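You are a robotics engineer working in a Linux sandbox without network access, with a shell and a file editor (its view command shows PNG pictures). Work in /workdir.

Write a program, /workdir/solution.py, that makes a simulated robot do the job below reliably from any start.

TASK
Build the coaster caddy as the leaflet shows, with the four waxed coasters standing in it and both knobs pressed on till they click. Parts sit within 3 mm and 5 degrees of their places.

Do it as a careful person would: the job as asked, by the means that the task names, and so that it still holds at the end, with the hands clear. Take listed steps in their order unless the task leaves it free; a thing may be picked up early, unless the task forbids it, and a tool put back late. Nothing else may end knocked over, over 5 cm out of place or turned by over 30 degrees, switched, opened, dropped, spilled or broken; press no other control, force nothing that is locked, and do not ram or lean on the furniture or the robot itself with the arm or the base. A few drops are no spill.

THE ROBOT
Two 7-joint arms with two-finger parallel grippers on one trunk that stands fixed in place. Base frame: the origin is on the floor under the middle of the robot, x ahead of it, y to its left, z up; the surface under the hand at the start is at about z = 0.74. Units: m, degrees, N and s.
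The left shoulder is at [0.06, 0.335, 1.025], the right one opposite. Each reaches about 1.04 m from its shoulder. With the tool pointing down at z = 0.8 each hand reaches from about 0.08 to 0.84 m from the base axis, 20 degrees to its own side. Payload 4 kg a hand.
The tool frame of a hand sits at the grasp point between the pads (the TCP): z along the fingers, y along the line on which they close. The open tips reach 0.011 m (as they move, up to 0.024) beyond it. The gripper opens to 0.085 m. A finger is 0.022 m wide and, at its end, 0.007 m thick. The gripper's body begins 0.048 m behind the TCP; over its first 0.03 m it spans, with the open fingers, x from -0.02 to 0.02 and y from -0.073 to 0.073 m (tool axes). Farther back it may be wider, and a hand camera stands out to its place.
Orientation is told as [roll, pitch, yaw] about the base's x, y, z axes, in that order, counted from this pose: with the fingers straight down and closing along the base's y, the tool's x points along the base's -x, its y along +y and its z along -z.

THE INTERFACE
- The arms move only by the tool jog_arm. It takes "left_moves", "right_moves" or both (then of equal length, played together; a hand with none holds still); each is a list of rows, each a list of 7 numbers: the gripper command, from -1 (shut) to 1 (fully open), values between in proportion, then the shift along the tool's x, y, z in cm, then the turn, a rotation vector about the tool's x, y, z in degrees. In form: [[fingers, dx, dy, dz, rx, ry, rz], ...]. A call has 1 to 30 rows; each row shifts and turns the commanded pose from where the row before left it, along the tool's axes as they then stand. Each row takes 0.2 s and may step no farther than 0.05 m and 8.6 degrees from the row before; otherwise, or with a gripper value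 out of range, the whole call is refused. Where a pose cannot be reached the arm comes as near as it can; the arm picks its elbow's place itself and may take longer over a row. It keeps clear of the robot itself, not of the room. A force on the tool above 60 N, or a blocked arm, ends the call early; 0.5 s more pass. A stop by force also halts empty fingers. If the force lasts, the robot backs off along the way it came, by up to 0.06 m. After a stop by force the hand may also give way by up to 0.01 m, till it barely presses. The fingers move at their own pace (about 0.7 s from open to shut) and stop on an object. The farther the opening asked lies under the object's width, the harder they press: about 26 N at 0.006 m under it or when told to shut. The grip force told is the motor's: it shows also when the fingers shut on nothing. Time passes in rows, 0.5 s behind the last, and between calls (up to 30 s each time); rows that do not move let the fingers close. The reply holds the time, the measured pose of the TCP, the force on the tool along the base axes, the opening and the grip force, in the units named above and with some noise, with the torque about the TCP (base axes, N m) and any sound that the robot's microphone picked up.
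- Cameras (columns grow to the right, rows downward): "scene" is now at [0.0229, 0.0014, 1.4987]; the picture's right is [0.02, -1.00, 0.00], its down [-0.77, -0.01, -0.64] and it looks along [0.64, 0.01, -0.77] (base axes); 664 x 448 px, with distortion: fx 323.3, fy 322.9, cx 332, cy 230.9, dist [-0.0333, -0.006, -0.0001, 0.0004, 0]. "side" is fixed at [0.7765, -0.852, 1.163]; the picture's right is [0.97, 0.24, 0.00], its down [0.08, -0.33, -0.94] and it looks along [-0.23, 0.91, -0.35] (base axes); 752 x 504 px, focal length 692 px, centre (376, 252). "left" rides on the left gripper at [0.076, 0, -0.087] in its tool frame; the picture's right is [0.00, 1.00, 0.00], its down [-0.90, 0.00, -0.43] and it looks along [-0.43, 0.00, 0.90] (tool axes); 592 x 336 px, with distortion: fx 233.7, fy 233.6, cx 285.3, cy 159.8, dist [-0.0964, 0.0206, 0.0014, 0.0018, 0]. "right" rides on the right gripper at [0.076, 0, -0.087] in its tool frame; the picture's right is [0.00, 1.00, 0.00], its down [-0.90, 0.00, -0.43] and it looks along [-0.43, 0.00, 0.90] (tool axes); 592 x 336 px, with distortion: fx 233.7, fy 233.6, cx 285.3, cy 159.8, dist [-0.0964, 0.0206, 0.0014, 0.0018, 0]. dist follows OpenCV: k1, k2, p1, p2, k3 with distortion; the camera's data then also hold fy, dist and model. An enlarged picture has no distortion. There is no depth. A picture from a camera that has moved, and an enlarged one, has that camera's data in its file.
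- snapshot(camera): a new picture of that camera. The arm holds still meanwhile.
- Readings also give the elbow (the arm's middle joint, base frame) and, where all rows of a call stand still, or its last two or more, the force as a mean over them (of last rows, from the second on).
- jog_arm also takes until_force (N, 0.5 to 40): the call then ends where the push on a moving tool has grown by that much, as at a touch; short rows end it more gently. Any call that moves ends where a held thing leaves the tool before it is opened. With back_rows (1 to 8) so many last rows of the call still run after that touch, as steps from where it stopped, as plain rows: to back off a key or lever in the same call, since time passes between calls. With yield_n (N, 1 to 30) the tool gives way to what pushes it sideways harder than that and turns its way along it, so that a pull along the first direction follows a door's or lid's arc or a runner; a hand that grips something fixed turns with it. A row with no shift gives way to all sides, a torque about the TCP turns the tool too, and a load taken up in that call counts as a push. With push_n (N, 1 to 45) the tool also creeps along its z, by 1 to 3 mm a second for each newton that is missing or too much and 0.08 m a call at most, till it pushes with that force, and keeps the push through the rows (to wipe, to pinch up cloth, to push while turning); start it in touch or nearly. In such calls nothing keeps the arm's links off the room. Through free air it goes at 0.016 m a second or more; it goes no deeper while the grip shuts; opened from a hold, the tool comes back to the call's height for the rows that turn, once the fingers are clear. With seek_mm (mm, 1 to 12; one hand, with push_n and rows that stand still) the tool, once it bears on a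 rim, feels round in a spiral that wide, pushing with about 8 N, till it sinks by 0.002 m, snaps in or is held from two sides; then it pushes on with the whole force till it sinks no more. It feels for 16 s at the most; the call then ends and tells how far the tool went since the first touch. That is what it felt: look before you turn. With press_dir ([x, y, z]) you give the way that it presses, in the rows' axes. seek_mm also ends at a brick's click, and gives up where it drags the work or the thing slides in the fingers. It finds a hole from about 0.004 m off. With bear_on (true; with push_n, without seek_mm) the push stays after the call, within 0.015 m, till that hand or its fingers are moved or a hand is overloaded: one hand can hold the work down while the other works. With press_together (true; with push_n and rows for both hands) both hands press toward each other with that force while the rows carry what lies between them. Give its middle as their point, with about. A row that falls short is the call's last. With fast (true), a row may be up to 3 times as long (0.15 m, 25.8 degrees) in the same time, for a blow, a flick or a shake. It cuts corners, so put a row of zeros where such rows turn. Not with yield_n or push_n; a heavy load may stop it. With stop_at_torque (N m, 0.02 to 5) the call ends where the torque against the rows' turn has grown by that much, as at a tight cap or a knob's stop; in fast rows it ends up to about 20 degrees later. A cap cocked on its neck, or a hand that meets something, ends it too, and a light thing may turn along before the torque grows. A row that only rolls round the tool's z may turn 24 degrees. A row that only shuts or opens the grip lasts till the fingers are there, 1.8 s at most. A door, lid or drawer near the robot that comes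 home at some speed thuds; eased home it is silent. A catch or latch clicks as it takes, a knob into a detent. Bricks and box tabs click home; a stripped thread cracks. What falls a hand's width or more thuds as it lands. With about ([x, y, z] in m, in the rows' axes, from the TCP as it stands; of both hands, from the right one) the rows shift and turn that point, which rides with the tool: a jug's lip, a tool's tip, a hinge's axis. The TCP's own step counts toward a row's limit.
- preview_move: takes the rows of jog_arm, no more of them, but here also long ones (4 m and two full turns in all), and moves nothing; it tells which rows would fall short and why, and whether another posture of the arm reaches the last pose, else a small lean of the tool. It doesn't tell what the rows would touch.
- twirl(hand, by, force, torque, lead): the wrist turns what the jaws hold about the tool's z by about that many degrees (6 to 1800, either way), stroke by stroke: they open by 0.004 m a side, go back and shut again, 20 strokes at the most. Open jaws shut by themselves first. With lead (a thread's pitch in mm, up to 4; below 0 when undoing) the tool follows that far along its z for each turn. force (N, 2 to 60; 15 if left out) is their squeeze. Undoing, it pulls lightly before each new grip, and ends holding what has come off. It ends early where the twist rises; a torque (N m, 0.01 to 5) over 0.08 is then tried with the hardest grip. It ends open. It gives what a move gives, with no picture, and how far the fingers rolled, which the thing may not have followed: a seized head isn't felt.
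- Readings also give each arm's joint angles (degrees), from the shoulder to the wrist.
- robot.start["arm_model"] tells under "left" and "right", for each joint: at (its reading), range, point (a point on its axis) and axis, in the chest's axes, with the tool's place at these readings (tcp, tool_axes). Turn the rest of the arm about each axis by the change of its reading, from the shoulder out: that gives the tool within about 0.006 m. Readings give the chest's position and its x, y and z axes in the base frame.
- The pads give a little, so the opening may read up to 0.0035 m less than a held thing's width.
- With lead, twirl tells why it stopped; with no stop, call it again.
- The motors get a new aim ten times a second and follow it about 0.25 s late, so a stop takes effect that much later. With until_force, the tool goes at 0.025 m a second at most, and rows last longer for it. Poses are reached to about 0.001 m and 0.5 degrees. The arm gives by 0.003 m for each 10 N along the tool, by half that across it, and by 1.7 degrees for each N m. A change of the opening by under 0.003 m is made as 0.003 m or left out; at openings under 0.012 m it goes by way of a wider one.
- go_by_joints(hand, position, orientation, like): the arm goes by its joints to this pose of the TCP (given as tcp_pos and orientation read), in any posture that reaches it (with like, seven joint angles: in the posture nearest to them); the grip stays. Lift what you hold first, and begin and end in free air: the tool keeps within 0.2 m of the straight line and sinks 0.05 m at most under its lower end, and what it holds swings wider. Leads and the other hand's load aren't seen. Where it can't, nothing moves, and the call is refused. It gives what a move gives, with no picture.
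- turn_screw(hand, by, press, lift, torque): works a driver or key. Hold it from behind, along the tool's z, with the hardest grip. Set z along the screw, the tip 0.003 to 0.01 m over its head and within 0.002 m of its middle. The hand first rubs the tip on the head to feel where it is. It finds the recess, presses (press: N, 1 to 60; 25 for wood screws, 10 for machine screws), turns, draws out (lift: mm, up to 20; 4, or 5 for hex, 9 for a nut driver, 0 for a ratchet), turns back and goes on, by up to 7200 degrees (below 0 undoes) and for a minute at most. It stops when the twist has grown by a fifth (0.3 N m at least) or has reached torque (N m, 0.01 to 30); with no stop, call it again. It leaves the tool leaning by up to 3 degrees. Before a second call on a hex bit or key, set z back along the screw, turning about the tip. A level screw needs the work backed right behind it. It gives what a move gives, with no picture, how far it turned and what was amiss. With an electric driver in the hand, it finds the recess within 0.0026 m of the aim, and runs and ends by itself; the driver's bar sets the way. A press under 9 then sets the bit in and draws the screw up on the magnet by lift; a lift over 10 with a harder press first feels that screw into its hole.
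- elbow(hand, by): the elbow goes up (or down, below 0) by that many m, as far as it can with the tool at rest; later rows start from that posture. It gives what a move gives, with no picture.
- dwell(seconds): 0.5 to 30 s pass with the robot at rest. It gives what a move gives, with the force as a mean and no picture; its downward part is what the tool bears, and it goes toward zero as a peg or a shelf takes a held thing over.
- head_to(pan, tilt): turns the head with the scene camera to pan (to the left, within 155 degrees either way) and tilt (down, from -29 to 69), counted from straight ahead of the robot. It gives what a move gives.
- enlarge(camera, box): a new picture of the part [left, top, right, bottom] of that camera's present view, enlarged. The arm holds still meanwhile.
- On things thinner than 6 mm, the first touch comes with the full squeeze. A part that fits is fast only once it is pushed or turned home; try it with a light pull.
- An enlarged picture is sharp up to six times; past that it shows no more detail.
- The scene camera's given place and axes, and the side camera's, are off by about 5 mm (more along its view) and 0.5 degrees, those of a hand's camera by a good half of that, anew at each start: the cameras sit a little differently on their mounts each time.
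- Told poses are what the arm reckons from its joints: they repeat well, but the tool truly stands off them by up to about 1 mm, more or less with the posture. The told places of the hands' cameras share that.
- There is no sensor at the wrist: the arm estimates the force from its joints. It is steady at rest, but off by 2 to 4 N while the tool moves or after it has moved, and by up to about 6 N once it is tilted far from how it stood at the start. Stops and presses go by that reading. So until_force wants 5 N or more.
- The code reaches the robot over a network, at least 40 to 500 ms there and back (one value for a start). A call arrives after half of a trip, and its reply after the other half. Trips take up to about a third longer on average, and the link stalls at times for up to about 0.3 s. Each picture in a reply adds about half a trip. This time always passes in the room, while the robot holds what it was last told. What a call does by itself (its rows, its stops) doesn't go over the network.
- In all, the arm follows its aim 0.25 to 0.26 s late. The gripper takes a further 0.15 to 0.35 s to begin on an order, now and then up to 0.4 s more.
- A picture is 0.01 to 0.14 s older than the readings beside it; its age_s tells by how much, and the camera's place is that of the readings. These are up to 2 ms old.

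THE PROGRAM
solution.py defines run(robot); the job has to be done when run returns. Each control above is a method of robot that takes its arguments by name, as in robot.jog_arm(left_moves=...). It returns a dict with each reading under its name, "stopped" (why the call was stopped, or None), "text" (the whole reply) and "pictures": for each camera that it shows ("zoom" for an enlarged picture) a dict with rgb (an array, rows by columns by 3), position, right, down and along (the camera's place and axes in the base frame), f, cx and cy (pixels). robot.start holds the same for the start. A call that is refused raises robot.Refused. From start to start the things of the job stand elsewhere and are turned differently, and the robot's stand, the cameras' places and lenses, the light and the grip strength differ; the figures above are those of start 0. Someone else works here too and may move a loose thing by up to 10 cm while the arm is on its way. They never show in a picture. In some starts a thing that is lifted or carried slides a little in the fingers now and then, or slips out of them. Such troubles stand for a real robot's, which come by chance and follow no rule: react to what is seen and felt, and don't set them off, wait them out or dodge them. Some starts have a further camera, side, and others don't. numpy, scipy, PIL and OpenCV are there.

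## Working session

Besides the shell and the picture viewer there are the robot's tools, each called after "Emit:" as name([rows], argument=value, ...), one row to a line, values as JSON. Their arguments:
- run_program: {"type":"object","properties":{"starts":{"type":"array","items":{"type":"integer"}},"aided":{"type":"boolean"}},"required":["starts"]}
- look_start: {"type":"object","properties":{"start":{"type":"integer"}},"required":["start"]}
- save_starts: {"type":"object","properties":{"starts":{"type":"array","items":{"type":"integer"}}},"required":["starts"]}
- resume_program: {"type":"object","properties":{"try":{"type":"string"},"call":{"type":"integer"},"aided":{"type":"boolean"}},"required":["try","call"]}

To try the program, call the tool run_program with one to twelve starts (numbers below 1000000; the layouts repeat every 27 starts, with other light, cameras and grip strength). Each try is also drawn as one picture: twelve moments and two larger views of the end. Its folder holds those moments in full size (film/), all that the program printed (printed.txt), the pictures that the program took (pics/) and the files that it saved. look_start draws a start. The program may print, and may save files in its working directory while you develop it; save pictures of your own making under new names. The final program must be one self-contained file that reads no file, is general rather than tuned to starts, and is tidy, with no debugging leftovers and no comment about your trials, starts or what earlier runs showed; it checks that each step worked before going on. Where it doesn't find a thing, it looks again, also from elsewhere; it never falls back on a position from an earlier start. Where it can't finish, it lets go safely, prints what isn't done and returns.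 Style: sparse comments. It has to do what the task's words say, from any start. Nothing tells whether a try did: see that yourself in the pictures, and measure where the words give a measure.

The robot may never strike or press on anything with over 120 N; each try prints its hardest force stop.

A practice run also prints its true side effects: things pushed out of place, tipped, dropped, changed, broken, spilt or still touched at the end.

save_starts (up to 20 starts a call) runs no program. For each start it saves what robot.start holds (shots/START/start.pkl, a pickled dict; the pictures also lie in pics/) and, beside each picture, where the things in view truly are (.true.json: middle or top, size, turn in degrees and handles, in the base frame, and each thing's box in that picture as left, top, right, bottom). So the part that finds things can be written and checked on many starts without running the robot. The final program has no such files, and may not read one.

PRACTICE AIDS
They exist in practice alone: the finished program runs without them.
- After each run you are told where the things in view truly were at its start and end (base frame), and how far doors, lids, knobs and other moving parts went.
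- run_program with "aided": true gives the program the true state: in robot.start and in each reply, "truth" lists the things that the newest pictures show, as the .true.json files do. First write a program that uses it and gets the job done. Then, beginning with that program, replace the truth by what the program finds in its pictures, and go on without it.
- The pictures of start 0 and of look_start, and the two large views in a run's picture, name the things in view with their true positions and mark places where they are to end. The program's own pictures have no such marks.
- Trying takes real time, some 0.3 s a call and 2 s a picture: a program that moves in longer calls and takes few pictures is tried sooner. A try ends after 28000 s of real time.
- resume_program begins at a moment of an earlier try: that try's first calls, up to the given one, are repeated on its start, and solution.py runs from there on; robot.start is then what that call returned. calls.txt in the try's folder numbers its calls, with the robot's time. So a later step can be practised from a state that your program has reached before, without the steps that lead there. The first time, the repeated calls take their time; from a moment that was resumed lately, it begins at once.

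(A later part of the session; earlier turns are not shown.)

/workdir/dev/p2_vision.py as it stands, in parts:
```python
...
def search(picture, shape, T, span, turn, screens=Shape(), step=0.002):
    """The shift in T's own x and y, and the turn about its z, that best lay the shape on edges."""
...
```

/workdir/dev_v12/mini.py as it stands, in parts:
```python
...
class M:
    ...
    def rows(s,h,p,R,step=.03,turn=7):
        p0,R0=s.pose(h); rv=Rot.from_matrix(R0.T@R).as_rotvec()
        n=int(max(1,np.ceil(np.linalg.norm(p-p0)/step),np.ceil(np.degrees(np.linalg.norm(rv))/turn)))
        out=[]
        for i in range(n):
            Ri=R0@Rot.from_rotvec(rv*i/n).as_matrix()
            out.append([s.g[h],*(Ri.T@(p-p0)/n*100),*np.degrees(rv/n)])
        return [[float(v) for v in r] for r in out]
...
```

```bash
cd /workdir && cat dev/p4_kit.py
```

```text
# ---------------------------------------------------------------- the steps of the leaflet

@dataclass(eq=False)
class Grip:
    cost: float
    width: float
    T: np.ndarray  # the tool in the frame of the held part
    rock: np.ndarray = field(default_factory=pose)  # how the part tips as the fingers close
    down: np.ndarray = field(default_factory=pose)  # how the part is turned when it is set down
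    play: float = 0.016  # the fingers come this much wider
    room: float = 0.0005  # the least that the hand needs


class Drag(Grip):
    """Finger tips set on a part's top, to slide it over the bench."""


class Pivot(Grip):
    """Shut fingers against the near side of a flat part, to turn it up against a holder's side."""
    BITE = 0.004

    def __init__(self, part, wall, along, turned, cost):
        _, thick, length = np.ptp(part.kind.shape.points(), axis=0)
        x, y, _ = apply(inverse(wall), part.middle())
        self.out = wall[:3, 1]
        self.stood = wall @ pose((x, thick / 2, 0), 180 * (part.T[2, 1] > 0))
        angles = np.linspace(90, RANDOM.uniform(2.5, 4.5), 28)  # it falls upright by itself, but tips if pushed too far
        tips = [apply(wall @ leaning(thick, angle), (along, thick / 2, length - self.BITE)) for angle in angles]
        self.way = [touching(wall @ turned, tip, -unit(self.out + UP)) for tip in tips]
        start = shifted(self.way[0], (y - length / 2 + self.BITE + 0.01) * self.out)
        super().__init__(cost, 0.0, inverse(part.T) @ start, play=0.0)


def leaning(thick, angle):
    """How a part that stands against a wall moves as it leans out, with its foot in the corner."""
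    return pose((0, thick * sine(90 - angle), 0), roll=-angle) @ pose((0, -thick, 0))


@dataclass(eq=False)
class Kind:
    name: str
    wood: str
    seats: list  # on the base
    hover: float  # this far over its seat it is still free
    gates: dict  # heights over the seat (mm) where it may catch, with its play there in x and y (mm)
    grips: list
    spare_grips: list = field(default_factory=list)  # to move it when it has fallen over or lies in a tight place
    turns: tuple = (0, 180)
    tilts: tuple = (0,)
    way_in: tuple = ((0, 0, 0),)  # at a height (mm): its shift (mm) and its slope toward the leading end
    rest: float = 0.0  # it is let go this far over its seat; heights count from there
    slide: float = 6.0  # it still goes in after sliding this far in the fingers (mm)
    pivots: tuple = ()  # if it has fallen flat: how far inside a holder's corner it may be stood up (mm)

    @property
    def shape(self):
        return SHAPES[self.name]


def grip_at(width, x, z, yaw, lean, roll=0, best=0, cost=0.0):
    """The grip with the middle of the finger tips at x, z (mm) of a part."""
    T = pose(yaw=yaw) @ tool((x * MM, 0, z * MM), 0, lean)
    rock = pose((0, 0, 0.011), roll=roll) @ pose((0, 0, -0.011))
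    cost = cost + abs(lean - best) / 40 + 0.3 * (lean < 0) + abs(roll) / 10
    return Grip(cost, width * MM, shifted(T, -TIP * T[:3, 2]), rock)


def sine(angle):
    return np.sin(np.radians(angle))


def low_grips(width, floor, yaws, shifts=(0,), rolls=(0,), leans=(0, 12, 24, 36, -12, -24, -36)):
    return [grip_at(width, x + 3 * sine(lean), floor + 8 * abs(sine(lean)) + 12 * abs(sine(roll)),
                    yaw, lean, roll, cost=abs(x) / 60)
            for yaw, x, roll, lean in product(yaws, shifts, rolls, leans)]


def side_grips(width, places, cost=0.0):
    return [grip_at(width, side * x, z, yaw, side * lean, best=side * 45, cost=cost)
            for (x, z, lean), side, yaw in product(places, (1, -1), (90, 270))]


def lying(grips, *ways):
    """The same grips from above on a part that lies in these ways."""
    return [replace(grip, T=inverse(way) @ grip.T, down=way) for way in ways for grip in grips]


def toppling(width, height, *ways):
    """Grips on a part that stands in one of these wrong ways, to let it fall on its side."""
    grips = lying(low_grips(width, height - 8, (0, 180), leans=(0, 12, -12)), *ways)
    return [replace(grip, down=pose(roll=roll) @ grip.down) for grip in grips for roll in (35, -35)]


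END = Kind("end piece", "pale", [pose((x * MM, 0, 0), 90) for x in (-66, 66)], 0.030, {13.5: (0.9, 0.7)},
           [grip_at(12, 20 * sine(lean), 99, yaw, lean) for yaw in (0, 180) for lean in (0, 12, 22, 32, -12, -22, -32)]
           + side_grips(30, [(-4.5, 115, 30), (-2.8, 117, 45), (-0.5, 122, 60)], 2.0),
           side_grips(30, [(2, 124, 75), (4.5, 124, 88)], 2.0)
           + [grip for width, z in ((30, 124), (9, 145), (50, -12.5))
              for grip in lying(low_grips(width, 2, (0, 180)),
                                *(pose((-z * MM, 0, 0.006), s * 90, roll=s * 90) for s in (1, -1)))])
# A rail is laid in the slots a little to one end, then pushed along till its notches drop.
RAIL = Kind("rail", "walnut", [pose((0, y * MM, 0.016)) for y in (-55, 55)], 0.030, {12.5: (9, 0.6)},
            low_grips(10, 5, (0, 180), (0, -25, 25), (0, -9, 9, -18, 18)),
            lying(low_grips(22, 2, (0, 180), (0, -40, 40), (0, -9, 9)),
                  *(pose((0, s * 0.011, 0.005), roll=s * 90) for s in (1, -1)))
            + toppling(10, 22, pose((0, 0, 0.022), roll=180)),
            way_in=((0, 4, 0),), rest=0.008, pivots=(-25, -5))
# A coaster's gripped corner goes in first and leans on the groove's end, so that the far corner clears.
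COASTER = Kind("coaster", "pale", [pose((x * MM, 0, -0.014), 90) for x in (-39, -13, 13, 39)], 0.070,
               {55: (2.0, 9), 17: (1.8, 0.45), 11.5: (1.5, 0.6)},
               [grip_at(15, x, 80, yaw, lean, best=20) for yaw in (0, 180)
                for x, lean in ((-33, 30), (-35, 20), (-36, 10), (0, 0), (33, -30), (35, -20))],
               lying([grip_at(15, x, 81, yaw, lean, cost=0.3) for yaw in (0, 180) for x, lean in
                      ((0, 0), (-25, 0), (25, 0), (-35, 20), (35, -20), (-34, 45), (34, -45))],
                     *(pose((0, 0, 0.0475), pitch=a) @ pose((0, 0, -0.0475)) for a in (0, 90, 180, 270))),
               way_in=((4, 1, 0), (9.5, 1.6, 3), (12.6, 1.6, 3.5), (14.6, -1.6, 3.5), (24, -1.6, 3.5), (48, 0.2, 3.5)),
               tilts=(0, -2, 2), slide=2.0, pivots=(10, 30, 50, 70))
# For a coaster that sticks in the caddy. Its neighbours tip aside a little.
TIGHT_GRIPS = [replace(grip, play=0.005, room=-0.004, cost=grip.cost + 1) for grip in COASTER.grips]
BAR = Kind("handle bar", "walnut", [pose((0, 0, 0.132))], 0.040, {22: (1.0, 1.0)},
           low_grips(26, 2.5, (0, 180), (0, -25, 25)),
           toppling(12, 26, *(pose((0, s * 0.006, 0.013), roll=s * 90) for s in (1, -1))))
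KNOB = Kind("knob", "walnut", [pose((x * MM, 0, 0.144)) for x in (-66, 66)], 0.034, {10: (0.8, 0.8)},
            low_grips(20, 4, range(0, 360, 30)),
            side_grips(20, [(0, 9.5, 45), (2, 11, 60)])
            + low_grips(20, 7, range(0, 360, 10), (-5, 5), leans=(0, 6, -6)),
            turns=tuple(range(0, 360, 30)), slide=3.5)
STEPS = [END, RAIL, COASTER, BAR, KNOB]
BOARD = pose((0, 0, TABLE + 0.02))  # how the base and the holders lie
LOW_THINGS = slab(rectangle(-100, 1400, -900, 900), 700, TABLE / MM + 12)
# Along the row, from the stand: the hoses, valves, cylinders and sign of another job, and the wall behind the bench.
KEEP_OFF = total(slab(rectangle(*zone[:4]), 0, zone[4]) for zone in (
    (165, 500, -220, 0, 16), (152, 500, 50, 200, 100), (172, 500, 65, 200, 180), (190, 500, 160, 200, 420),
    (-600, 500, 320, 360, 600)))
HOLDERS = {"rack": (COASTER, [pose((0, y * MM, -0.015)) for y in (-69, -23, 23, 69)]),
           "stand": (END, [pose((0, y * MM, 0)) for y in (-32, 32)])}


@dataclass(eq=False)
class Part:
    kind: Kind
    T: np.ndarray
    rough: bool = True
    stray: bool = False  # no longer as it was laid out
    slides: int = 0
    clicked: bool = False

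    def placed(self):
        return self.kind.shape.moved(self.T)

    def middle(self):
        return apply(self.T, self.kind.shape.middle())

    def upright_grips(self):
        return [grip for grip in self.kind.grips + self.kind.spare_grips if grip.down[2, 2] > 0.9]

    def flat_grips(self):
        return [grip for grip in self.kind.spare_grips if grip.down[2, 2] <= 0.9]

    def drags(self):
        axis = abs(self.T[2, :3]).argmax()
        normal, thick = self.T[:3, axis] * np.sign(self.T[2, axis]), np.ptp(self.kind.shape.points(), axis=0)[axis]
        top = self.middle() + normal * thick / 2
        flat = pose(top) @ turning(normal, UP) @ pose(-top) @ self.T
        along, placed = np.degrees(np.arctan2(flat[1, 0], flat[0, 0])), self.kind.shape.moved(flat)
        for opening, yaw, lean in product((0.07, 0.03, 0.0), range(0, 360, 15), (0, 20)):
            T = tool(top, along + yaw, lean) @ pose((0, 0, -finger_length(opening)))
            tips = top + np.outer((1, -1), T[:3, 1]) * (opening / 2 + 0.003) - 0.002 * UP
            if thick < 0.03 and normal[2] > 0.75 and placed.distance(tips).max() < 0:
                yield Drag(lean / 40 - 15 * opening, opening, inverse(flat) @ T,
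                           rock=inverse(self.T) @ flat, down=pose(yaw=-along) @ flat, play=0.0)


def settled(kind, T):
    """A found pose, turned the most upright among like ones, and squared up if it lies on something level."""
    middle = pose(kind.shape.middle())
    alike = {COASTER: [pose(pitch=a) for a in (0, 90, 180, 270)], BAR: [pose(), pose(roll=180)],
             KNOB: [pose(yaw=a) for a in range(360)]}.get(kind, [pose()])
    C = max((T @ middle @ R for R in alike), key=lambda C: C[2, 2] + 0.01 * C[2, 1])
    axis = np.abs(C[2, :3]).argmax()
    levelling = turning(C[:3, axis] * np.sign(C[2, axis]), UP)
    squared = shifted(levelling @ shifted(C, -C[:3, 3]), C[:3, 3]) @ inverse(middle)
    if kind.shape.apart(squared, C @ inverse(middle)) < 0.0035:
        for level in (TABLE, TABLE + 0.02, TABLE + 0.0055):
            drop = level - kind.shape.bottom(squared)
            if abs(drop) < 0.003:
                return raised(squared, drop)
    return C @ inverse(middle)


class Bench:
    """What is known of the things on the bench."""

    def __init__(self):
        self.base = None
        self.rough = {"base", "rack", "stand"}
        self.fixed = {}
        self.row = None  # the frame of the line of holders
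        self.keep_off = Shape()
        self.unsure = Shape()  # where a lost part may be
        self.loose = []
        self.fitted = []  # parts with their poses on the base

    def caddy(self, wood=None):
        parts = total(part.placed() for part in self.fitted if wood in (None, part.kind.wood))
        return parts if wood == "walnut" else SHAPES["base"] + parts

    def free_seats(self, kind):
        taken = [part.T for part in self.fitted if part.kind is kind]
        return [S for S in kind.seats if all(gap(S, T)[0] > 0.005 for T in taken)]

    def loose_ones(self, kind):
        return [part for part in self.loose if part.kind is kind]

    def missing(self, kind):
        return len(self.free_seats(kind)) - len(self.loose_ones(kind))

    def sticks(self, part):
        """Whether a coaster stands between the rails without being home."""
        x, y, _ = apply(inverse(self.base), part.middle())
        return part.kind is COASTER and part.T[2, 2] > 0.9 and abs(x) < 0.055 and abs(y) < 0.025

    def things(self, *without):
        """The shapes of all that is known, but for those parts and names."""
        shapes = [SHAPES[name].moved(T) for name, T in self.fixed.items() if name not in without]
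        shapes += [part.placed() for part in self.loose if part not in without]
        if self.base is not None and "base" not in without:
            shapes.append(self.caddy().moved(self.base))
        return total(shapes)

    def obstacles(self):
        return self.things() + self.keep_off + self.unsure + LOW_THINGS

    def off_bench(self, points):
        """How far these points lie outside the part of the bench that belongs to this job."""
        u, v, _ = np.moveaxis(apply(inverse(self.row), points), -1, 0)
        return np.max([-0.535 - u, u - 0.22, -0.235 - v, v - 0.25], 0)

    def places(self, margin=0.06):
        """The places on that part of the bench, or within this margin of it."""
        return BENCH if self.row is None else BENCH[self.off_bench(BENCH) < margin]

    def free_places(self, part, down, margin):
        """Poses for a part that lies as given, well on the bench and clear of things."""
        ground = Relief(self.row, self.off_bench, (self.things(part) + self.keep_off, margin))
        spots = apply(self.row, MM * np.array(list(product(range(-490, 140, 20), range(-180, 120, 20), [0]))))
        places = []
        for turned in (pose(yaw=heading(self.row) + yaw) @ down for yaw in range(0, 360, 30)):
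            points = spots[:, None] + apply(turned, part.kind.shape.points())
            free = (ground.height(points) < TABLE).all(1) & (self.off_bench(points).max(1) < 0.03)
            places += [shifted(turned, spot) for spot in spots[free]]
        return places

    def walls(self):
        """The holders' sides: frames with x along their foot and y outward, each with half its length."""
        for name, quarter in product(HOLDERS, range(4)):
            half, out = np.roll(SHAPES[name].points().max(0)[:2], quarter)
            yield self.fixed[name] @ pose(yaw=90 * quarter) @ pose((0, out, -0.02)), half - 0.005

    def wall_places(self, kind, down):
        """The poses of a part that lies as given, next to a holder and ready to be stood up against it."""
        length = np.ptp(kind.shape.points()[:, 2])
        places = [wall @ pose((side * (half - inside * MM), length / 2 + 0.005, 0), yaw) @ down
                  for (wall, half), inside, side, yaw in product(self.walls(), kind.pivots, (1, -1), range(0, 360, 90))]
        return [P for P in places if any(self.walls_at(kind, P))]

    def walls_at(self, kind, T):
        """The walls against which a part that lies at T can be stood up, each with the place to push at."""
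        thick = np.ptp(kind.shape.points()[:, 1])
        for wall, half in self.walls():
            points = apply(inverse(wall) @ T, kind.shape.points())
            (left, off, _), (right, _, top) = np.maximum(points.min(0), -half), np.minimum(points.max(0), half)
            if (kind.pivots and -0.004 < off < 0.016 and right - left > 0.04 and top < thick + 0.004
                    and settled(kind, wall @ inverse(wall @ leaning(thick, 90)) @ T)[2, 2] > 0.98):
                yield wall, (left + right) / 2

    def relief(self, *without):
        exact = [name for name in ("base", "rack", "stand") if name not in self.rough]
        racked = [part for part in self.loose if part.kind.wood == "pale" and not part.rough]
        others = [item for item in (*self.fixed, "base", *self.loose) if item not in exact + racked]
        return Relief(pose((*self.base[:2, 3], 0), heading(self.base)), self.off_bench,
                      (self.things(*others, *without), 0.007),
                      (self.things(*exact, *racked, *without) + self.keep_off + LOW_THINGS, 0.02))

    def room(self, T, opening, *without):
        """How much room the hand has at T and on its way up, told up to 12 mm."""
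        hands = [hand_shape(opening).moved(drawn_back(T, z)) for z in (0, 0.015, 0.035, 0.06, 0.1, 0.15)]
        if hands[0].points()[:, 2].min() < TABLE:
            return -1.0
        things = self.things(*without)
        return min(min(clearance(hand, things, 0.012), 0.008 + 0.3 * clearance(hand, self.keep_off, 0.014))
                   for hand in hands)

    # -------- from the head's picture

    def lay_out(self, picture):
        """Finds the base, the holders with their parts, and the leaflet."""
        self.base, self.fixed, self.loose = None, {}, []
        if not self.find_base(picture):
            return False
        for name, (kind, slots) in HOLDERS.items():
            body = total(kind.shape.moved(S) for S in slots)
            found = detect(picture, SHAPES[name] + body, kind.wood, BOARD, self.things(), self.places(), body)
            if not found:
                return False
            self.fixed[name] = found.T
            self.loose += [Part(kind, found.T @ S) for S in slots]
        along = self.fixed["stand"][:3, 3] - self.fixed["rack"][:3, 3]
        for part in self.loose:
            if part.T[:3, 1] @ along > 0:  # the cork faces away from the stand
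                part.T = part.T @ pose(yaw=180)
        self.row = row = pose((*self.fixed["stand"][:2, 3], TABLE), np.degrees(np.arctan2(along[1], along[0])))
        self.fixed["leaflet"] = search(picture, SHAPES["leaflet"], row @ pose((-0.225, 0.103, 0)), 0.09, 6,
                                       self.things(), 0.004)[1]
        self.keep_off = KEEP_OFF.moved(row)
        return True

    def find_base(self, picture):
        found = detect(picture, self.caddy(), "pale", BOARD, self.things("base"), self.places(), SHAPES["base"],
                       360 if self.fitted else 180)
        if found and self.base is not None and not self.fitted and gap(found.T, self.base)[1] > 90:
            found.T = found.T @ pose(yaw=180)
        if found:
            self.base = found.T
        return bool(found)

    def find_loose(self, picture, rough, kinds=(BAR, RAIL, KNOB)):
        for kind in kinds:
            for _ in range(self.missing(kind)):
                found = detect(picture, kind.shape, kind.wood, pose((0, 0, TABLE)), self.things(), self.places(),
                               turn=6 if kind is KNOB else 180)
                if not found:
                    break
                self.loose.append(Part(kind, found.T, rough))

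    def unexplained(self, picture, kind):
        """The two places where the most of this kind's wood shows though nothing known is there."""
        places = self.places(0.0)
        known = 1 - picture.without(np.ones(picture.size[::-1], np.float32), self.things())
        size = int(0.02 / picture.pixel_size(self.base[:3, 3])) | 1
        image = cv2.blur(picture.woods[kind.wood] * (1 - cv2.dilate(known, np.ones((size, size)))), (size, size))
        scores, found = likeness(picture, image, 0.01 * UP[None], places), []
        while len(found) < 2 and scores.max() > 0.1:
            found.append(places[scores.argmax()] + 0.02 * UP)
            scores[norm(places - found[-1]) < 0.12] = 0
        return found

    # -------- from the hands' pictures

    def check_base(self, picture, screens=Shape()):
        """Follows the caddy; False if it should show there and doesn't."""
        screens = screens + self.things("base")
        if len(picture.visible(self.caddy().moved(self.base), screens)) < 80:
            return True
        for span in (0.025,) if "base" in self.rough else (0.0, 0.025):
            found = refit(picture, self.caddy(), self.base, screens, span, 6)
            if found.support > 0.5:
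                self.base = found.T
                self.rough.discard("base")
                return True
        return self.find_base(picture)

    def check_holders(self, picture):
        for name, (kind, _) in HOLDERS.items():
            T = self.fixed[name]
            parts = [part for part in self.loose_ones(kind) if part.rough]
            shape = SHAPES[name] + total(part.placed() for part in parts).moved(inverse(T))
            screens = self.things(name, *parts)
            if name in self.rough and len(picture.visible(shape.moved(T), screens)) > 150:
                found = refit(picture, shape, T, screens, 0.022, 4)
                if found.support > 0.5:
                    self.fixed[name] = found.T
                    self.rough.discard(name)
                    for part in parts:
                        part.T, part.rough = found.T @ inverse(T) @ part.T, False
                    if name == "stand":  # the head's picture had the same error round about
                        by = pose((found.T - T)[:3, 3] * (1, 1, 0))
                        self.row, self.fixed["leaflet"] = by @ self.row, by @ self.fixed["leaflet"]
                        self.keep_off = KEEP_OFF.moved(self.row)

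    def check_part(self, picture, part):
        screens = self.things(part)
        ways = [part.T] + [part.T @ pose((0, 0, 0.022), roll=180)] * (part.kind is RAIL and part.stray)
        tries = [refit(picture, part.kind.shape, T, screens, span, 0 if part.kind is KNOB else 8)
                 for T in ways for span in (0.0, 0.025)]
        found = max(tries, key=lambda guess: guess.match)
        if found.seen > 8 and found.support * wood_share(picture, found.placed(), part.kind.wood, screens) > 0.42:
            part.T, part.rough = found.T, False
            return True
        return False

    def lies_down(self, picture, knob):
        """Whether a knob that has passed for upright fits the picture better on its side."""
        lying = [knob.T @ pose((0, 0, 0.01), yaw, 90) @ pose((0, 0, -0.011)) for yaw in range(0, 360, 20)]
        matches = [refit(picture, knob.kind.shape, T, self.things(knob), 0.006, 10).match for T in [knob.T] + lying]
        return knob.T[2, 2] > 0.9 and np.argmax(matches) > 0

    def update(self, picture, wanted=None):
        """Follows all that the picture shows well, and drops what is no longer there."""
        self.check_holders(picture)
        base_seen = self.check_base(picture)
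        for part in list(self.loose):
            plain = part.kind.wood == "walnut" and shown(picture, part.placed(), self.things(part)) > 0.8
            if (part is wanted or plain) and not self.check_part(picture, part):
                self.loose.remove(part)
        self.find_loose(picture, False)
        return base_seen

    def resting_poses(self, kind, spot, count=120000):
        """Many ways in which a part might have come to rest near a spot."""
        angles = RANDOM.uniform(-180, 180, (count, 3))
        level = RANDOM.random((count, 2)) < 0.6
        angles[:, :2] = np.where(level, np.round(angles[:, :2] / 90) * 90, angles[:, :2])
        angles[:, 1] *= np.where(RANDOM.random(count) < 0.8, 0.15 * ~level[:, 1], 1.0)
        poses = np.tile(np.eye(4), (count, 1, 1))
        poses[:, :3, :3] = Rotation.from_euler("xyz", angles, degrees=True).as_matrix()
        poses[:, :2, 3] = spot[:2] + RANDOM.normal(0, 0.06, (count, 2)) - (poses[:, :2, :3] @ kind.shape.middle())
        ground = Relief(pose(spot), self.off_bench, (self.things("leaflet"), 0))
        lifts = []
        for point in RANDOM.permutation(kind.shape.marks["at"])[:60]:
            at = poses[:, :3, :3] @ point + poses[:, :3, 3]
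            lifts.append(np.maximum(ground.height(at), TABLE) - at[:, 2])
        poses[:, 2, 3] = np.max(lifts, 0)
        homes = [self.base @ S for S in self.free_seats(kind)]
        homes += [self.fixed[name] @ S for name, (held, slots) in HOLDERS.items() if held is kind for S in slots]
        return np.array([*poses, *(raised(T, z) for T in homes for z in np.arange(0, 0.03, 0.004))])

    def find_stray(self, pictures, kind, spot):
        """Finds a part however it lies near this spot, and notes it as loose, or as fitted if it is in its seat."""
        other_wood = [part for part in self.loose if part.kind.wood != kind.wood]
        same_wood = self.things(*self.fixed, "base", *other_wood) + self.caddy(kind.wood).moved(self.base)
        found = locate(pictures, kind.shape, kind.wood, self.resting_poses(kind, spot), self.things(), same_wood)
        borne = kind.shape.bottom(found.T) < TABLE + 0.01 or clearance(found.placed(), self.things("leaflet")) < 0.008
        middle = apply(found.T, kind.shape.middle())
        on_leaflet = SHAPES["leaflet"].moved(self.fixed["leaflet"]).distance(middle[None])[0] < 0.012
        if found.score < 0.1 + 0.1 * on_leaflet or not borne or self.off_bench(middle) > 0.06:
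            return False  # the leaflet's drawings and the floor can look like a part
        T = found.T
        if kind is COASTER:
            front, back = (0.3 if amount is None else amount for amount in engraving(pictures, T, self.things()))
            T = T @ pose(yaw=180 * (back > front))
        T, self.unsure = settled(kind, T), Shape()
        for S, turn in product(self.free_seats(kind), (0, 180)):
            seat = S @ pose(yaw=heading(inverse(self.base @ S) @ T) if kind is KNOB else turn)
            if kind.shape.apart(self.base @ seat, T) < 0.0035:
                self.fitted.append(Part(kind, seat))
                return True
        self.loose.append(Part(kind, T, False, True))
        return True
```

```bash
cd /workdir && sed -n 130,279p dev/p3_arm.py
```

```text
    def azimuth(self, T):
        x, y, _ = wrist(T) - self.shoulder
        return np.degrees(np.arctan2(y, x))

    def winding(self, T, about=165):
        """The tool's yaw against the arm's own direction; the wrist turns through 0 to 360."""
        turn = self.sign * (yaw_of(T) - self.azimuth(T))
        return about + wrap(turn - about)

    def turn_to(self, T):
        return abs(self.winding(T) - 180 + self.joints[6])

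    def strain(self, T):
        """0 well within reach, 1 at its limit."""
        reach = wrist(T) - self.shoulder
        distance, turn = norm(reach), self.winding(T)
        bend = np.arccos(np.clip((distance ** 2 + FOREARM ** 2 - UPPER_ARM ** 2) / (2 * distance * FOREARM), -1, 1))
        rise = np.arcsin(reach[2] / distance) - bend
        fold = np.degrees(np.arccos(np.r_[unit(reach[:2]) * np.cos(rise), np.sin(rise)] @ T[:3, 2]))
        return max(0.0, (distance - 0.67) / 0.055, (0.34 - distance) / 0.07, (10 - turn) / 28, (turn - 310) / 40,
                   (fold - 98) / 16, (25 - fold) / 25, (0.22 - norm(wrist(T)[:2])) / 0.12)

    def lifting_strain(self, T):
        return max(self.strain(T), self.strain(raised(T, 0.08)))

    def turns(self, A, B, shares, from_here, loaded=True):
        """Orientations between those of A and B, the way that the wrist can turn. A load stays upright."""
        turn_a = self.winding(A, 180 - self.joints[6]) if from_here else self.winding(A)
        yaws = self.azimuth(A) + self.sign * turn_a, self.azimuth(B) + self.sign * self.winding(B)
        turns = []
        for s in shares:
            yaw = yaws[0] + s * (yaws[1] - yaws[0])
            a, b = (apply(pose(yaw=loaded * (yaw - own)), swing_of(T)) for T, own in zip((A, B), yaws))
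            turns.append(twist(np.r_[0, 0, 0, a + s * (b - a)]) @ tool((0, 0, 0), yaw))
        return turns

    def sweep(self, A, B):
        """The poses from A to B, round the shoulder."""
        ends = np.array([wrist(A), wrist(B)]) - self.shoulder
        shares = np.linspace(0, 1, 25)
        places = ends[0] + np.outer(shares, ends[1] - ends[0])
        places[:, :2] = unit(places[:, :2]) * np.maximum(norm(places[:, :2]), min(0.32, *norm(ends[:, :2])))[:, None]
        turns = self.turns(A, B, shares, True, False)
        return paced([shifted(R, p + self.shoulder - wrist(R)) for R, p in zip(turns, places)], 0.035)

    def lowest_way(self, A, B, hand, load, relief, from_here):
        """The way from A to over B that keeps a load low over a relief, and over the bench.

        Returns its poses, how many of them lead up to its last roomy place, and its cost.
        """
        fine = self.turns(A, B, np.linspace(0, 1, 9), from_here)
        turns = self.turns(A, B, np.linspace(0, 1, int(8 * gap(*fine[:2])[1] / 7) + 2), from_here)
        frame = pose((*B[:2, 3], 0), heading(relief.frame))
        start = apply(inverse(frame), A[:3, 3])[:2] / STRIDE
        first = np.floor(np.minimum(start, 0)).astype(int) - 22
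        size = np.ceil(np.maximum(start, 0)).astype(int) + 23 - first
        places = apply(frame, np.pad((np.moveaxis(np.indices(size), 0, -1) + first) * STRIDE, ((0, 0), (0, 0), (0, 1))))
        level = np.array([relief.levels(apply(R, (hand + load).points()), places) for R in turns])
        level[1:-1] = ndimage.maximum_filter(level, (1, 3, 3))[1:-1]
        roomy = ndimage.maximum_filter(level, (1, 3, 3))
        reach = np.array([norm(places + z[..., None] * UP + wrist(R) - self.shoulder) for R, z in zip(turns, level)])
        brink = np.array([relief.off_bench(places + apply(R, load.middle())) for R in turns]) + 0.06
        toll = 1 + ((level + roomy) / 2 - level.min()) / 0.03
        toll += (np.maximum(abs(reach - 0.51) - 0.15, 0) / 0.02) ** 2 + (np.maximum(brink, 0) / 0.02) ** 2
        index = np.arange(level.size).reshape(level.shape)
        links = []
        for move in product((0, 1), (-1, 0, 1), (-1, 0, 1)):
            here, there = (tuple(slice(max(m, 0), n + min(m, 0)) for m, n in zip(way, level.shape))
                           for way in (-np.array(move), move))
            cost = STRIDE * norm(np.array(move)) * (toll[here] + toll[there]) / 2 + abs(level[here] - level[there])
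            links += [np.c_[cost.ravel(), index[there].ravel(), index[here].ravel()]] if any(move) else []
        cost, there, here = np.vstack(links).T
        graph = sparse.csr_matrix((cost, (there.astype(int), here.astype(int))), (level.size,) * 2)
        left, onward = sparse.csgraph.dijkstra(graph, indices=index[(-1, *-first)], return_predecessors=True)
        i, j = np.floor(start).astype(int) - first
        nodes = [min(index[0, i:i + 2, j:j + 2].ravel(), key=lambda node: left[node] + level.flat[node])]
        while onward[nodes[-1]] >= 0:
            nodes.append(onward[nodes[-1]])
        k, i, j = np.unravel_index(nodes, level.shape)
        need = ndimage.maximum_filter1d(level[k, i, j], 3)
        need[0], need[-1] = max(need[0], A[2, 3]), max(need[-1], B[2, 3])
        count = np.arange(len(nodes))
        z = (need - 0.012 * abs(count[:, None] - count)).max(1)
        way = [shifted(turns[k[n]], places[i[n], j[n]] + z[n] * UP) for n in count]
        rise = line(A, raised(A, z[0] - A[2, 3]), 0.006)
        return rise + way, len(rise) + max(count[roomy[k, i, j] < z + 0.002], default=0) + 1, left[nodes[0]]

    def can_follow(self, path):
        pieces = np.array_split(np.arange(len(path)), min(len(path), 29))
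        path = [path[max(piece, key=lambda i: self.strain(path[i]))] for piece in pieces] + path[-1:]
        try:
            reply = self.robot.preview_move(**{self.side + "_moves": rows_along(self.aim, path, self.command)})
        except self.robot.Refused:
            return False
        return "fall short" not in reply["text"]

    def jog(self, path, bearing=False, **options):
        """One call. Its rows count from the commanded pose (aim), which a tool that bears on something lags."""
        self.note(self.robot.jog_arm(**{self.side + "_moves": rows_along(self.aim, path, self.command)}, **options))
        lag = untwist(inverse(self.T) @ path[-1])
        if "row's line" in self.reply["text"]:
            way = [T for A, B in zip([self.aim] + path, path) for T in line(A, B, 0.0003)]
            nearest = min(way, key=lambda T: norm(T[:3, 3] - self.T[:3, 3]))
            self.aim = self.T @ twist(np.clip(untwist(inverse(self.T) @ nearest), -SLACK, SLACK))
        elif self.reply["stopped"] or (norm(lag[:3]) > 0.004 and not bearing):
            self.aim = self.T
        elif bearing or "until_force" in options or gap(self.aim, path[-1])[0] < 0.001:
            self.aim = path[-1]
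        else:
            self.aim = self.T @ twist(np.clip(0.7 * lag, -SLACK, SLACK))
        return self.reply["stopped"]

    def follow(self, path, **options):
        """Goes through these poses; returns why it stopped early, or None."""
        for first in range(0, len(path), 27):
            chunk = path[first:first + 27]
            chunk = (line(self.aim, chunk[0], 0.048, 8.3) + chunk[1:])[:30]
            stopped = self.jog(chunk, **options)
            self.stuck = "out of reach" in self.reply["text"]
            if stopped or self.stuck:
                return stopped or "the pose is out of reach"
        return None

    def tangled(self):
        return self.stuck or self.joints[1] < -12 or abs(self.joints[2]) > 90

    def go_home(self):
        self.note(self.robot.go_by_joints(hand=self.side, position=self.home[:3, 3].tolist(),
                                          orientation=[0, 0, 150 * self.sign], like=[15, 16, 0, 72, 0, 92, 15]))
        self.aim, self.stuck = self.T, False

    def grip(self, opening):
        self.command = float(np.clip(2 * opening / OPEN - 1, -1, 1))
        self.jog([self.aim] * 2)

    def look(self):
        self.note(self.robot.dwell(seconds=0.5))
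        data = self.robot.snapshot(camera=self.side)["pictures"][self.side]
        self.calibrate(data)
        return Picture(data, self.T @ self.camera, finger_shape(self.width).moved(self.T))

    def calibrate(self, data):
        """Finds how the camera sits on the hand from the open pads, till they have shown clearly."""
        if self.width < OPEN - 0.001 or self.camera_match > 0.8:
            return
        pads, picture = draw_pads().moved(inverse(CAMERA)), Picture(data, pose())
        for shift in product((0, -0.004, 0.004), (0, -0.004, 0.004), (0, -0.007, 0.007)):
            found = fit([picture], Guess(pads, pose(shift), spread(2.2, 2.2, 6, 0.17, 0.17, 0.17)), reach=0.003)
            if found.match > self.camera_match:
                self.camera, self.camera_match = CAMERA @ inverse(found.T), found.match
```

```bash
cd /workdir && sed -n 60,129p dev/p3_arm.py; grep -n "def refit" -A32 dev/p2_vision.py; grep -n "class Watch" -A60 dev/p2_vision.py
```

```text
    """Rows count to two decimals, so each makes up for the rounding of those before it."""
    rows, units = [], np.repeat((0.01, np.pi / 180), 3)
    for T in path:
        row = (untwist(inverse(start) @ T) / units).round(2)
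        start = start @ twist(row * units)
        rows.append([command] + row.tolist())
    return rows


class Relief:
    """A height map of obstacles round a level frame, each with its margin to the sides."""
    CELL, HALF, OVER = 0.002, 400, 0.018

    def __init__(self, frame, off_bench, *groups):
        self.frame, self.off_bench = frame, off_bench
        self.top = np.zeros((2 * self.HALF,) * 2, np.float32)
        for shape, margin in groups:
            top = np.zeros_like(self.top)
            for solid in shape.solids:
                inside = np.zeros(top.shape, np.uint8)
                cv2.fillConvexPoly(inside, cv2.convexHull(self.cells(solid.wire)[:, ::-1].astype(np.int32)), 1)
                i, j = np.nonzero(inside)
                under = apply(frame, np.c_[i - self.HALF, j - self.HALF, 0 * i] * self.CELL)[:, :2]
                roof = solid.planes[solid.planes[:, 2] > 0.05]
                top[i, j] = np.maximum(top[i, j], (-(under @ roof[:, :2].T + roof[:, 3]) / roof[:, 2]).min(1))
            disc = cv2.getStructuringElement(cv2.MORPH_ELLIPSE, (2 * round(margin / self.CELL) + 1,) * 2)
            self.top = np.maximum(self.top, cv2.dilate(top, disc))

    def cells(self, points):
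        return np.round(apply(inverse(self.frame), points)[..., :2] / self.CELL).astype(int) + self.HALF

    def height(self, points):
        i, j = np.moveaxis(self.cells(points).clip(0, len(self.top) - 1), -1, 0)
        return self.top[i, j]

    def levels(self, points, places):
        """How high these points must be lifted to pass over it, when shifted to each of a grid of places."""
        points = points[np.argsort(points[:, 2])]
        cells = self.cells(points + places[0, 0])
        skip = round(STRIDE / self.CELL)
        rows, columns = (skip * np.arange(n) for n in places.shape[:2])
        level = np.zeros(places.shape[:2])
        for n in np.unique(cells // (2, 2), axis=0, return_index=True)[1]:
            strip = self.top.take(cells[n, 0] + rows, 0, mode="clip").take(cells[n, 1] + columns, 1, mode="clip")
            level = np.maximum(level, strip - points[n, 2])
        return level + self.OVER


class Arm:
    def __init__(self, robot, side):
        self.robot, self.side = robot, side
        self.sign = 1 if side == "left" else -1
        self.shoulder = np.array([0.06, 0.335 * self.sign, 1.025])
        self.rest = tool((0.13, 0.75 * self.sign, 1.08), 130 * self.sign)
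        self.home = tool((0.47, 0.22 * self.sign, 1.14), 150 * self.sign)
        self.command, self.stuck, self.clicked = 1.0, False, False
        self.camera, self.camera_match = CAMERA, 0.0
        self.note(robot.start)
        self.aim = self.T

    def note(self, reply):
        roll, pitch, yaw = reply[self.side + "_orientation"]
        self.T = pose(reply[self.side + "_tcp_pos"], yaw, pitch, roll) @ DOWN
        self.width = reply[self.side + "_gripper_width"]
        self.force = np.array(reply[self.side + "_force"])
        self.joints = reply[self.side + "_joint angles"]
        self.reply, text = reply, reply["text"]
        if "snap" in text or "pop" in text:  # a catch takes, or comes undone
            self.clicked = text.rfind("snap") > text.rfind("pop")

287:def refit(picture, shape, T, screens, span, turn):
288-    """Fits a shape that lies level, within this span and turn of T."""
289-    upright = pose(T[:3, 3])
290-    guess = Guess(shape.moved(inverse(upright) @ T), upright, spread(5, 5, 0.7, 0.2, 0.2, 2 if turn else 0))
291-    if span:
292-        guess.T = search(picture, guess.shape, upright, span, turn, screens)[1]
293-    fit([picture], guess, screens, 0.003)
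294-    guess.shape, guess.T = shape, pose((*guess.T[:2, 3], T[2, 3]), heading(guess.T)) @ inverse(upright) @ T
295-    return guess
296-
297-
298-def shown(picture, shape, screens):
299-    """The share of a placed shape that nothing hides."""
300-    core = probes(shape)[0]
301-    return np.mean(picture.inside(picture.project(core), 10) & ~picture.hidden(core, screens))
302-
303-
304-def wood_share(picture, shape, wood, screens):
305-    core = probes(shape)[0]
306-    core = core[picture.inside(picture.project(core)) & ~picture.hidden(core, screens)]
307-    return likeness(picture, picture.woods[wood], core, np.zeros((1, 3)))[0] if len(core) > 5 else 0.0
308-
309-
310-class Watch:
311-    """The outline of a held part's ends as it shows just after the grasp."""
312-
313-    def __init__(self, picture, placed, screens):
314-        marks = picture.visible(placed, screens)
315-        view = picture.eye - marks["at"]
316-        marks = marks[(marks["n1"] * view).sum(1) * (marks["n2"] * view).sum(1) < 0]
317-        pixels, _, across = picture.normals(marks)
318-        sink = ((picture.project(marks["at"] - MM * UP) - pixels) * across).sum(1)
319-        inward = ((picture.project(marks["at"] - MM * (marks["n1"] + marks["n2"])) - pixels) * across).sum(1)
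310:class Watch:
311-    """The outline of a held part's ends as it shows just after the grasp."""
312-
313-    def __init__(self, picture, placed, screens):
314-        marks = picture.visible(placed, screens)
315-        view = picture.eye - marks["at"]
316-        marks = marks[(marks["n1"] * view).sum(1) * (marks["n2"] * view).sum(1) < 0]
317-        pixels, _, across = picture.normals(marks)
318-        sink = ((picture.project(marks["at"] - MM * UP) - pixels) * across).sum(1)
319-        inward = ((picture.project(marks["at"] - MM * (marks["n1"] + marks["n2"])) - pixels) * across).sum(1)
320-        _, found, strength = picture.edges_near(marks, 3)
321-        best = np.arange(len(marks)), strength.argmax(1)
322-        self.ends = Shape(marks=[marks]).moved(inverse(picture.T))
323-        self.at, self.sink, self.inward = found[best], sink, np.sign(inward)
324-        self.weight = (sink * self.inward > 0.5) * abs(sink) * marks["share"] * ramp(strength[best], 0.03, 0.1)
325-
326-    def slid(self, picture, allowed):
327-        """Whether a later picture shows that they have sunk by more than the allowed mm."""
328-        if self.weight.sum() < 0.3:
329-            return False
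330-        marks = self.ends.moved(picture.T).marks
331-        across, found, strength = picture.edges_near(marks, 14)
332-        sunk = (found - self.at[:, None]) / np.where(self.weight > 0, self.sink, 1)[:, None]
333-        edge_there = (strength * ((sunk > -1.5) & (sunk < allowed))).max(1) > 0.03
334-        within = picture.project(marks["at"]) + across * (self.at + allowed * self.sink + 2 * self.inward)[:, None]
335-        wood_there = sample(picture.woods["pale"] + picture.woods["walnut"], within[None])[0]
336-        return min(np.average(there, weights=self.weight) for there in (edge_there, wood_there)) < 0.25
337-
338-
339-class Evidence:
340-    """Rates many poses of a part at once, by the edges and the wood in a picture that known things don't explain."""
341-
342-    def __init__(self, picture, shape, wood, screens, same_wood):
343-        self.picture, self.depth = picture, picture.depth(screens).ravel()
344-        known, marks = np.zeros_like(picture.edges), picture.visible(screens, Shape())
345-        pixels, along, across = picture.normals(marks)
346-        for turn, step in product((-1, 0, 1), (-1.3, 0, 1.3)):
347-            x, y = np.clip(pixels + step * along, 0, picture.size - 1).round().astype(int).T
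348-            known[(direction_of(*across.T) + turn) % 8, y, x] = 1
349-        self.edges = picture.edges * (1 - 0.8 * np.array([cv2.dilate(layer, np.ones((5, 5))) for layer in known]))
350-        wood = cv2.morphologyEx(picture.woods[wood], cv2.MORPH_CLOSE, np.ones((7, 7)))
351-        self.new = cv2.erode(picture.without(wood, same_wood), np.ones((3, 3)))
352-        self.wood = np.maximum(wood, ramp(picture.rgb[..., 1], 55, 40))  # shaded faces have no colour
353-        weights = np.cumsum(shape.marks["share"] * np.where(shape.marks["smooth"], 0.1, 1.0))
354-        marks = shape.marks[np.searchsorted(weights, np.linspace(0.5, 71.5, 72) / 72 * weights[-1])]
355-        self.at, self.along, self.n1, self.n2 = (marks[name].T.astype(np.float32) for name in EDGE.names[:4])
356-        self.sharp = ~marks["smooth"]
357-
358-    def focus(self, blur):
359-        layers = widened(self.edges, blur)
360-        self.layers = (layers - cv2.GaussianBlur(layers.mean(0), (0, 0), 8) - 0.1).ravel()
361-        wood, new = widened([self.wood, self.new], blur + 3)
362-        self.colour = (wood - 1 + 0.15 * new).ravel()
363-
364-    def rate(self, poses):
365-        picture = self.picture
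366-        seen = (inverse(picture.T) @ poses).astype(np.float32)
367-        R, t = seen[:, :3, :3], seen[:, :3, 3:]
368-        (x, y, z), (u, v, w) = (R @ self.at + t).swapaxes(0, 1), (R @ self.along).swapaxes(0, 1)
369-        eye = -(R * t).sum(1)
370-        f1, f2 = (eye @ n > (n * self.at).sum(0) for n in (self.n1, self.n2))
```

```bash
cd /workdir && cat dev/view.py | head -40; ls runs/070_start229/*.pkl | head -30; K=1.2 C=2 python3 dev/view.py 070_start229 16 20 140 144
```

```text
# view.py RUN N [N...]: pictures with the believed world drawn in
exec(open('/workdir/dev/h.py').read())
def load(run,n):
    st=pickle.load(open(f'/workdir/runs/{run}/p{n:03d}.pkl','rb'))
    hand=total(finger_shape(w).moved(T) for s,T,w in st['hand'] if s==st['tag'])
    return st,Picture(st['data'],st['T'],hand)
def shapes_of(st):
    sh=[]
    if st['base'] is not None: sh.append((SHAPES['base']+total(SHAPES[n].moved(T) for n,T in st['fitted'])).moved(st['base']))
    sh.append(total(SHAPES[n].moved(T) for n,T,_ in st['loose'])+total(SHAPES[n].moved(T) for n,T in st['fixed'].items()))
    if st['held']:
        T=[T for s,T,w in st['hand'] if s==st['held'][0]][0]; sh.append(SHAPES[st['held'][1]].moved(T@st['held'][2]))
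    return sh
if __name__=='__main__':
    ims=[]; k=float(os.environ.get('K',2))
    for n in sys.argv[2:]:
        st,p=load(sys.argv[1],int(n)); ims.append(draw(p,[] if os.environ.get('RAW') else shapes_of(st),k=k))
    save('/workdir/tmp/o.png',ims,int(os.environ.get('C',1)))
runs/070_start229/p005.pkl
runs/070_start229/p011.pkl
runs/070_start229/p016.pkl
runs/070_start229/p020.pkl
runs/070_start229/p047.pkl
runs/070_start229/p074.pkl
runs/070_start229/p1054.pkl
runs/070_start229/p1061.pkl
runs/070_start229/p1067.pkl
runs/070_start229/p1073.pkl
runs/070_start229/p1079.pkl
runs/070_start229/p108.pkl
runs/070_start229/p1086.pkl
runs/070_start229/p1092.pkl
runs/070_start229/p1098.pkl
runs/070_start229/p113.pkl
runs/070_start229/p1160.pkl
runs/070_start229/p1167.pkl
runs/070_start229/p117.pkl
runs/070_start229/p1173.pkl
runs/070_start229/p1179.pkl
runs/070_start229/p1185.pkl
runs/070_start229/p1192.pkl
runs/070_start229/p1198.pkl
runs/070_start229/p1204.pkl
runs/070_start229/p124.pkl
runs/070_start229/p1266.pkl
runs/070_start229/p1273.pkl
runs/070_start229/p1279.pkl
runs/070_start229/p1285.pkl
```

View /workdir/tmp/o.png

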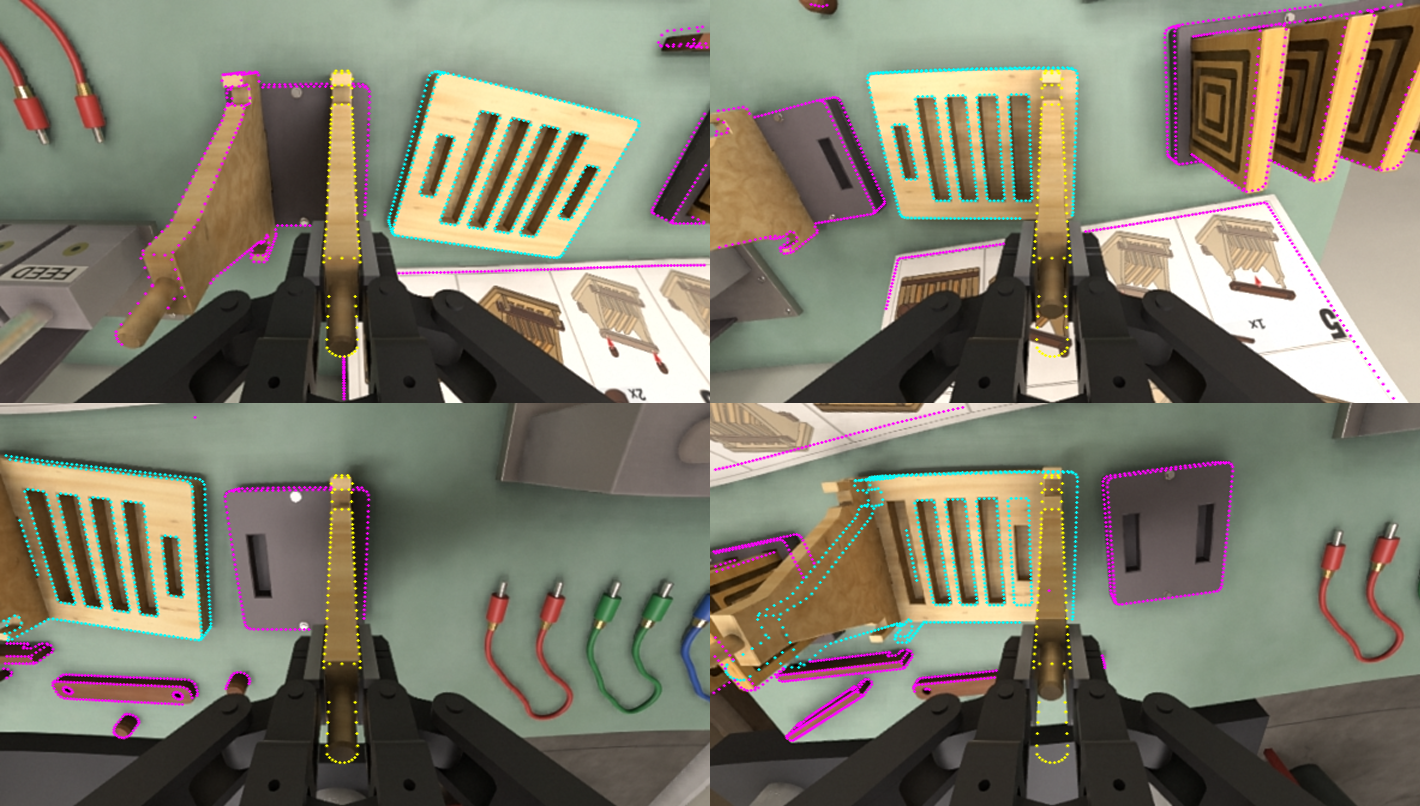

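```bash
cd /workdir && cat > tmp/st.py <<'E'
import re,glob,numpy as np,collections
sup=[];rows=[]
for f in sorted(glob.glob('runs/06[6-9]_*/log.txt')+glob.glob('runs/070_*/log.txt')):
    last=None
    for l in open(f):
        m=re.search(r'#(\d+) (snapshot|enlarge) (\w+)',l)
        if m: last=int(m[1])
        m=re.search(r'fit check_base sup ([\d.]+) m ([\d.]+) n (\d+)',l)
        if m: rows.append((f.split('/')[1],last,float(m[1]),float(m[2]),int(m[3])))
good=[r for r in rows if '229' not in r[0]]
s=np.array([r[2] for r in good]); print(len(s),np.histogram(s,[0,.3,.4,.5,.55,.6,.65,.7,.75,.8,.85,.9,1.01])[0])
for r in good:
    if r[2]<0.7: print(r)
E
python3 tmp/st.py
```

```text
1480 [  4   0   3   0   5   9  21  47 108 241 390 652]
('066_start152', 167, 0.62, 0.43, 870)
('066_start152', 167, 0.56, 0.42, 829)
('066_start152', 167, 0.68, 0.52, 815)
('066_start152', 303, 0.69, 0.52, 906)
('066_start153', 64, 0.66, 0.53, 613)
('066_start153', 64, 0.67, 0.56, 453)
('066_start153', 64, 0.68, 0.54, 641)
('066_start154', 370, 0.68, 0.51, 908)
('066_start154', 370, 0.68, 0.52, 962)
('066_start155', 44, 0.62, 0.54, 492)
('066_start155', 44, 0.6, 0.54, 463)
('066_start155', 44, 0.65, 0.55, 483)
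('066_start155', 44, 0.61, 0.51, 410)
('066_start158', 198, 0.62, 0.45, 813)
('066_start158', 198, 0.59, 0.4, 827)
('066_start158', 198, 0.67, 0.45, 878)
('066_start158', 198, 0.6, 0.4, 811)
('066_start158', 204, 0.63, 0.44, 563)
('066_start160', 469, 0.68, 0.53, 402)
('066_start161', 64, 0.64, 0.51, 651)
('066_start161', 64, 0.68, 0.54, 516)
('066_start162', 95, 0.58, 0.42, 204)
('066_start163', 313, 0.67, 0.47, 1076)
('066_start163', 313, 0.66, 0.52, 900)
('066_start163', 313, 0.69, 0.5, 833)
('068_start215', 56, 0.68, 0.45, 111)
('068_start216', 345, 0.6, 0.43, 160)
('068_start216', 402, 0.58, 0.39, 220)
('068_start216', 424, 0.44, 0.26, 298)
('068_start217', 95, 0.19, 0.13, 492)
('068_start217', 95, 0.47, 0.3, 492)
('068_start218', 47, 0.28, 0.19, 523)
('068_start218', 47, 0.57, 0.38, 523)
('068_start218', 47, 0.47, 0.34, 523)
('068_start218', 47, 0.66, 0.58, 465)
('070_start225', 31, 0.12, 0.1, 427)
('070_start225', 31, 0.15, 0.13, 426)
('070_start225', 80, 0.67, 0.49, 483)
('070_start225', 518, 0.67, 0.49, 669)
('070_start228', 56, 0.68, 0.46, 167)
('070_start235', 141, 0.68, 0.47, 639)
('070_start235', 151, 0.66, 0.37, 239)
```

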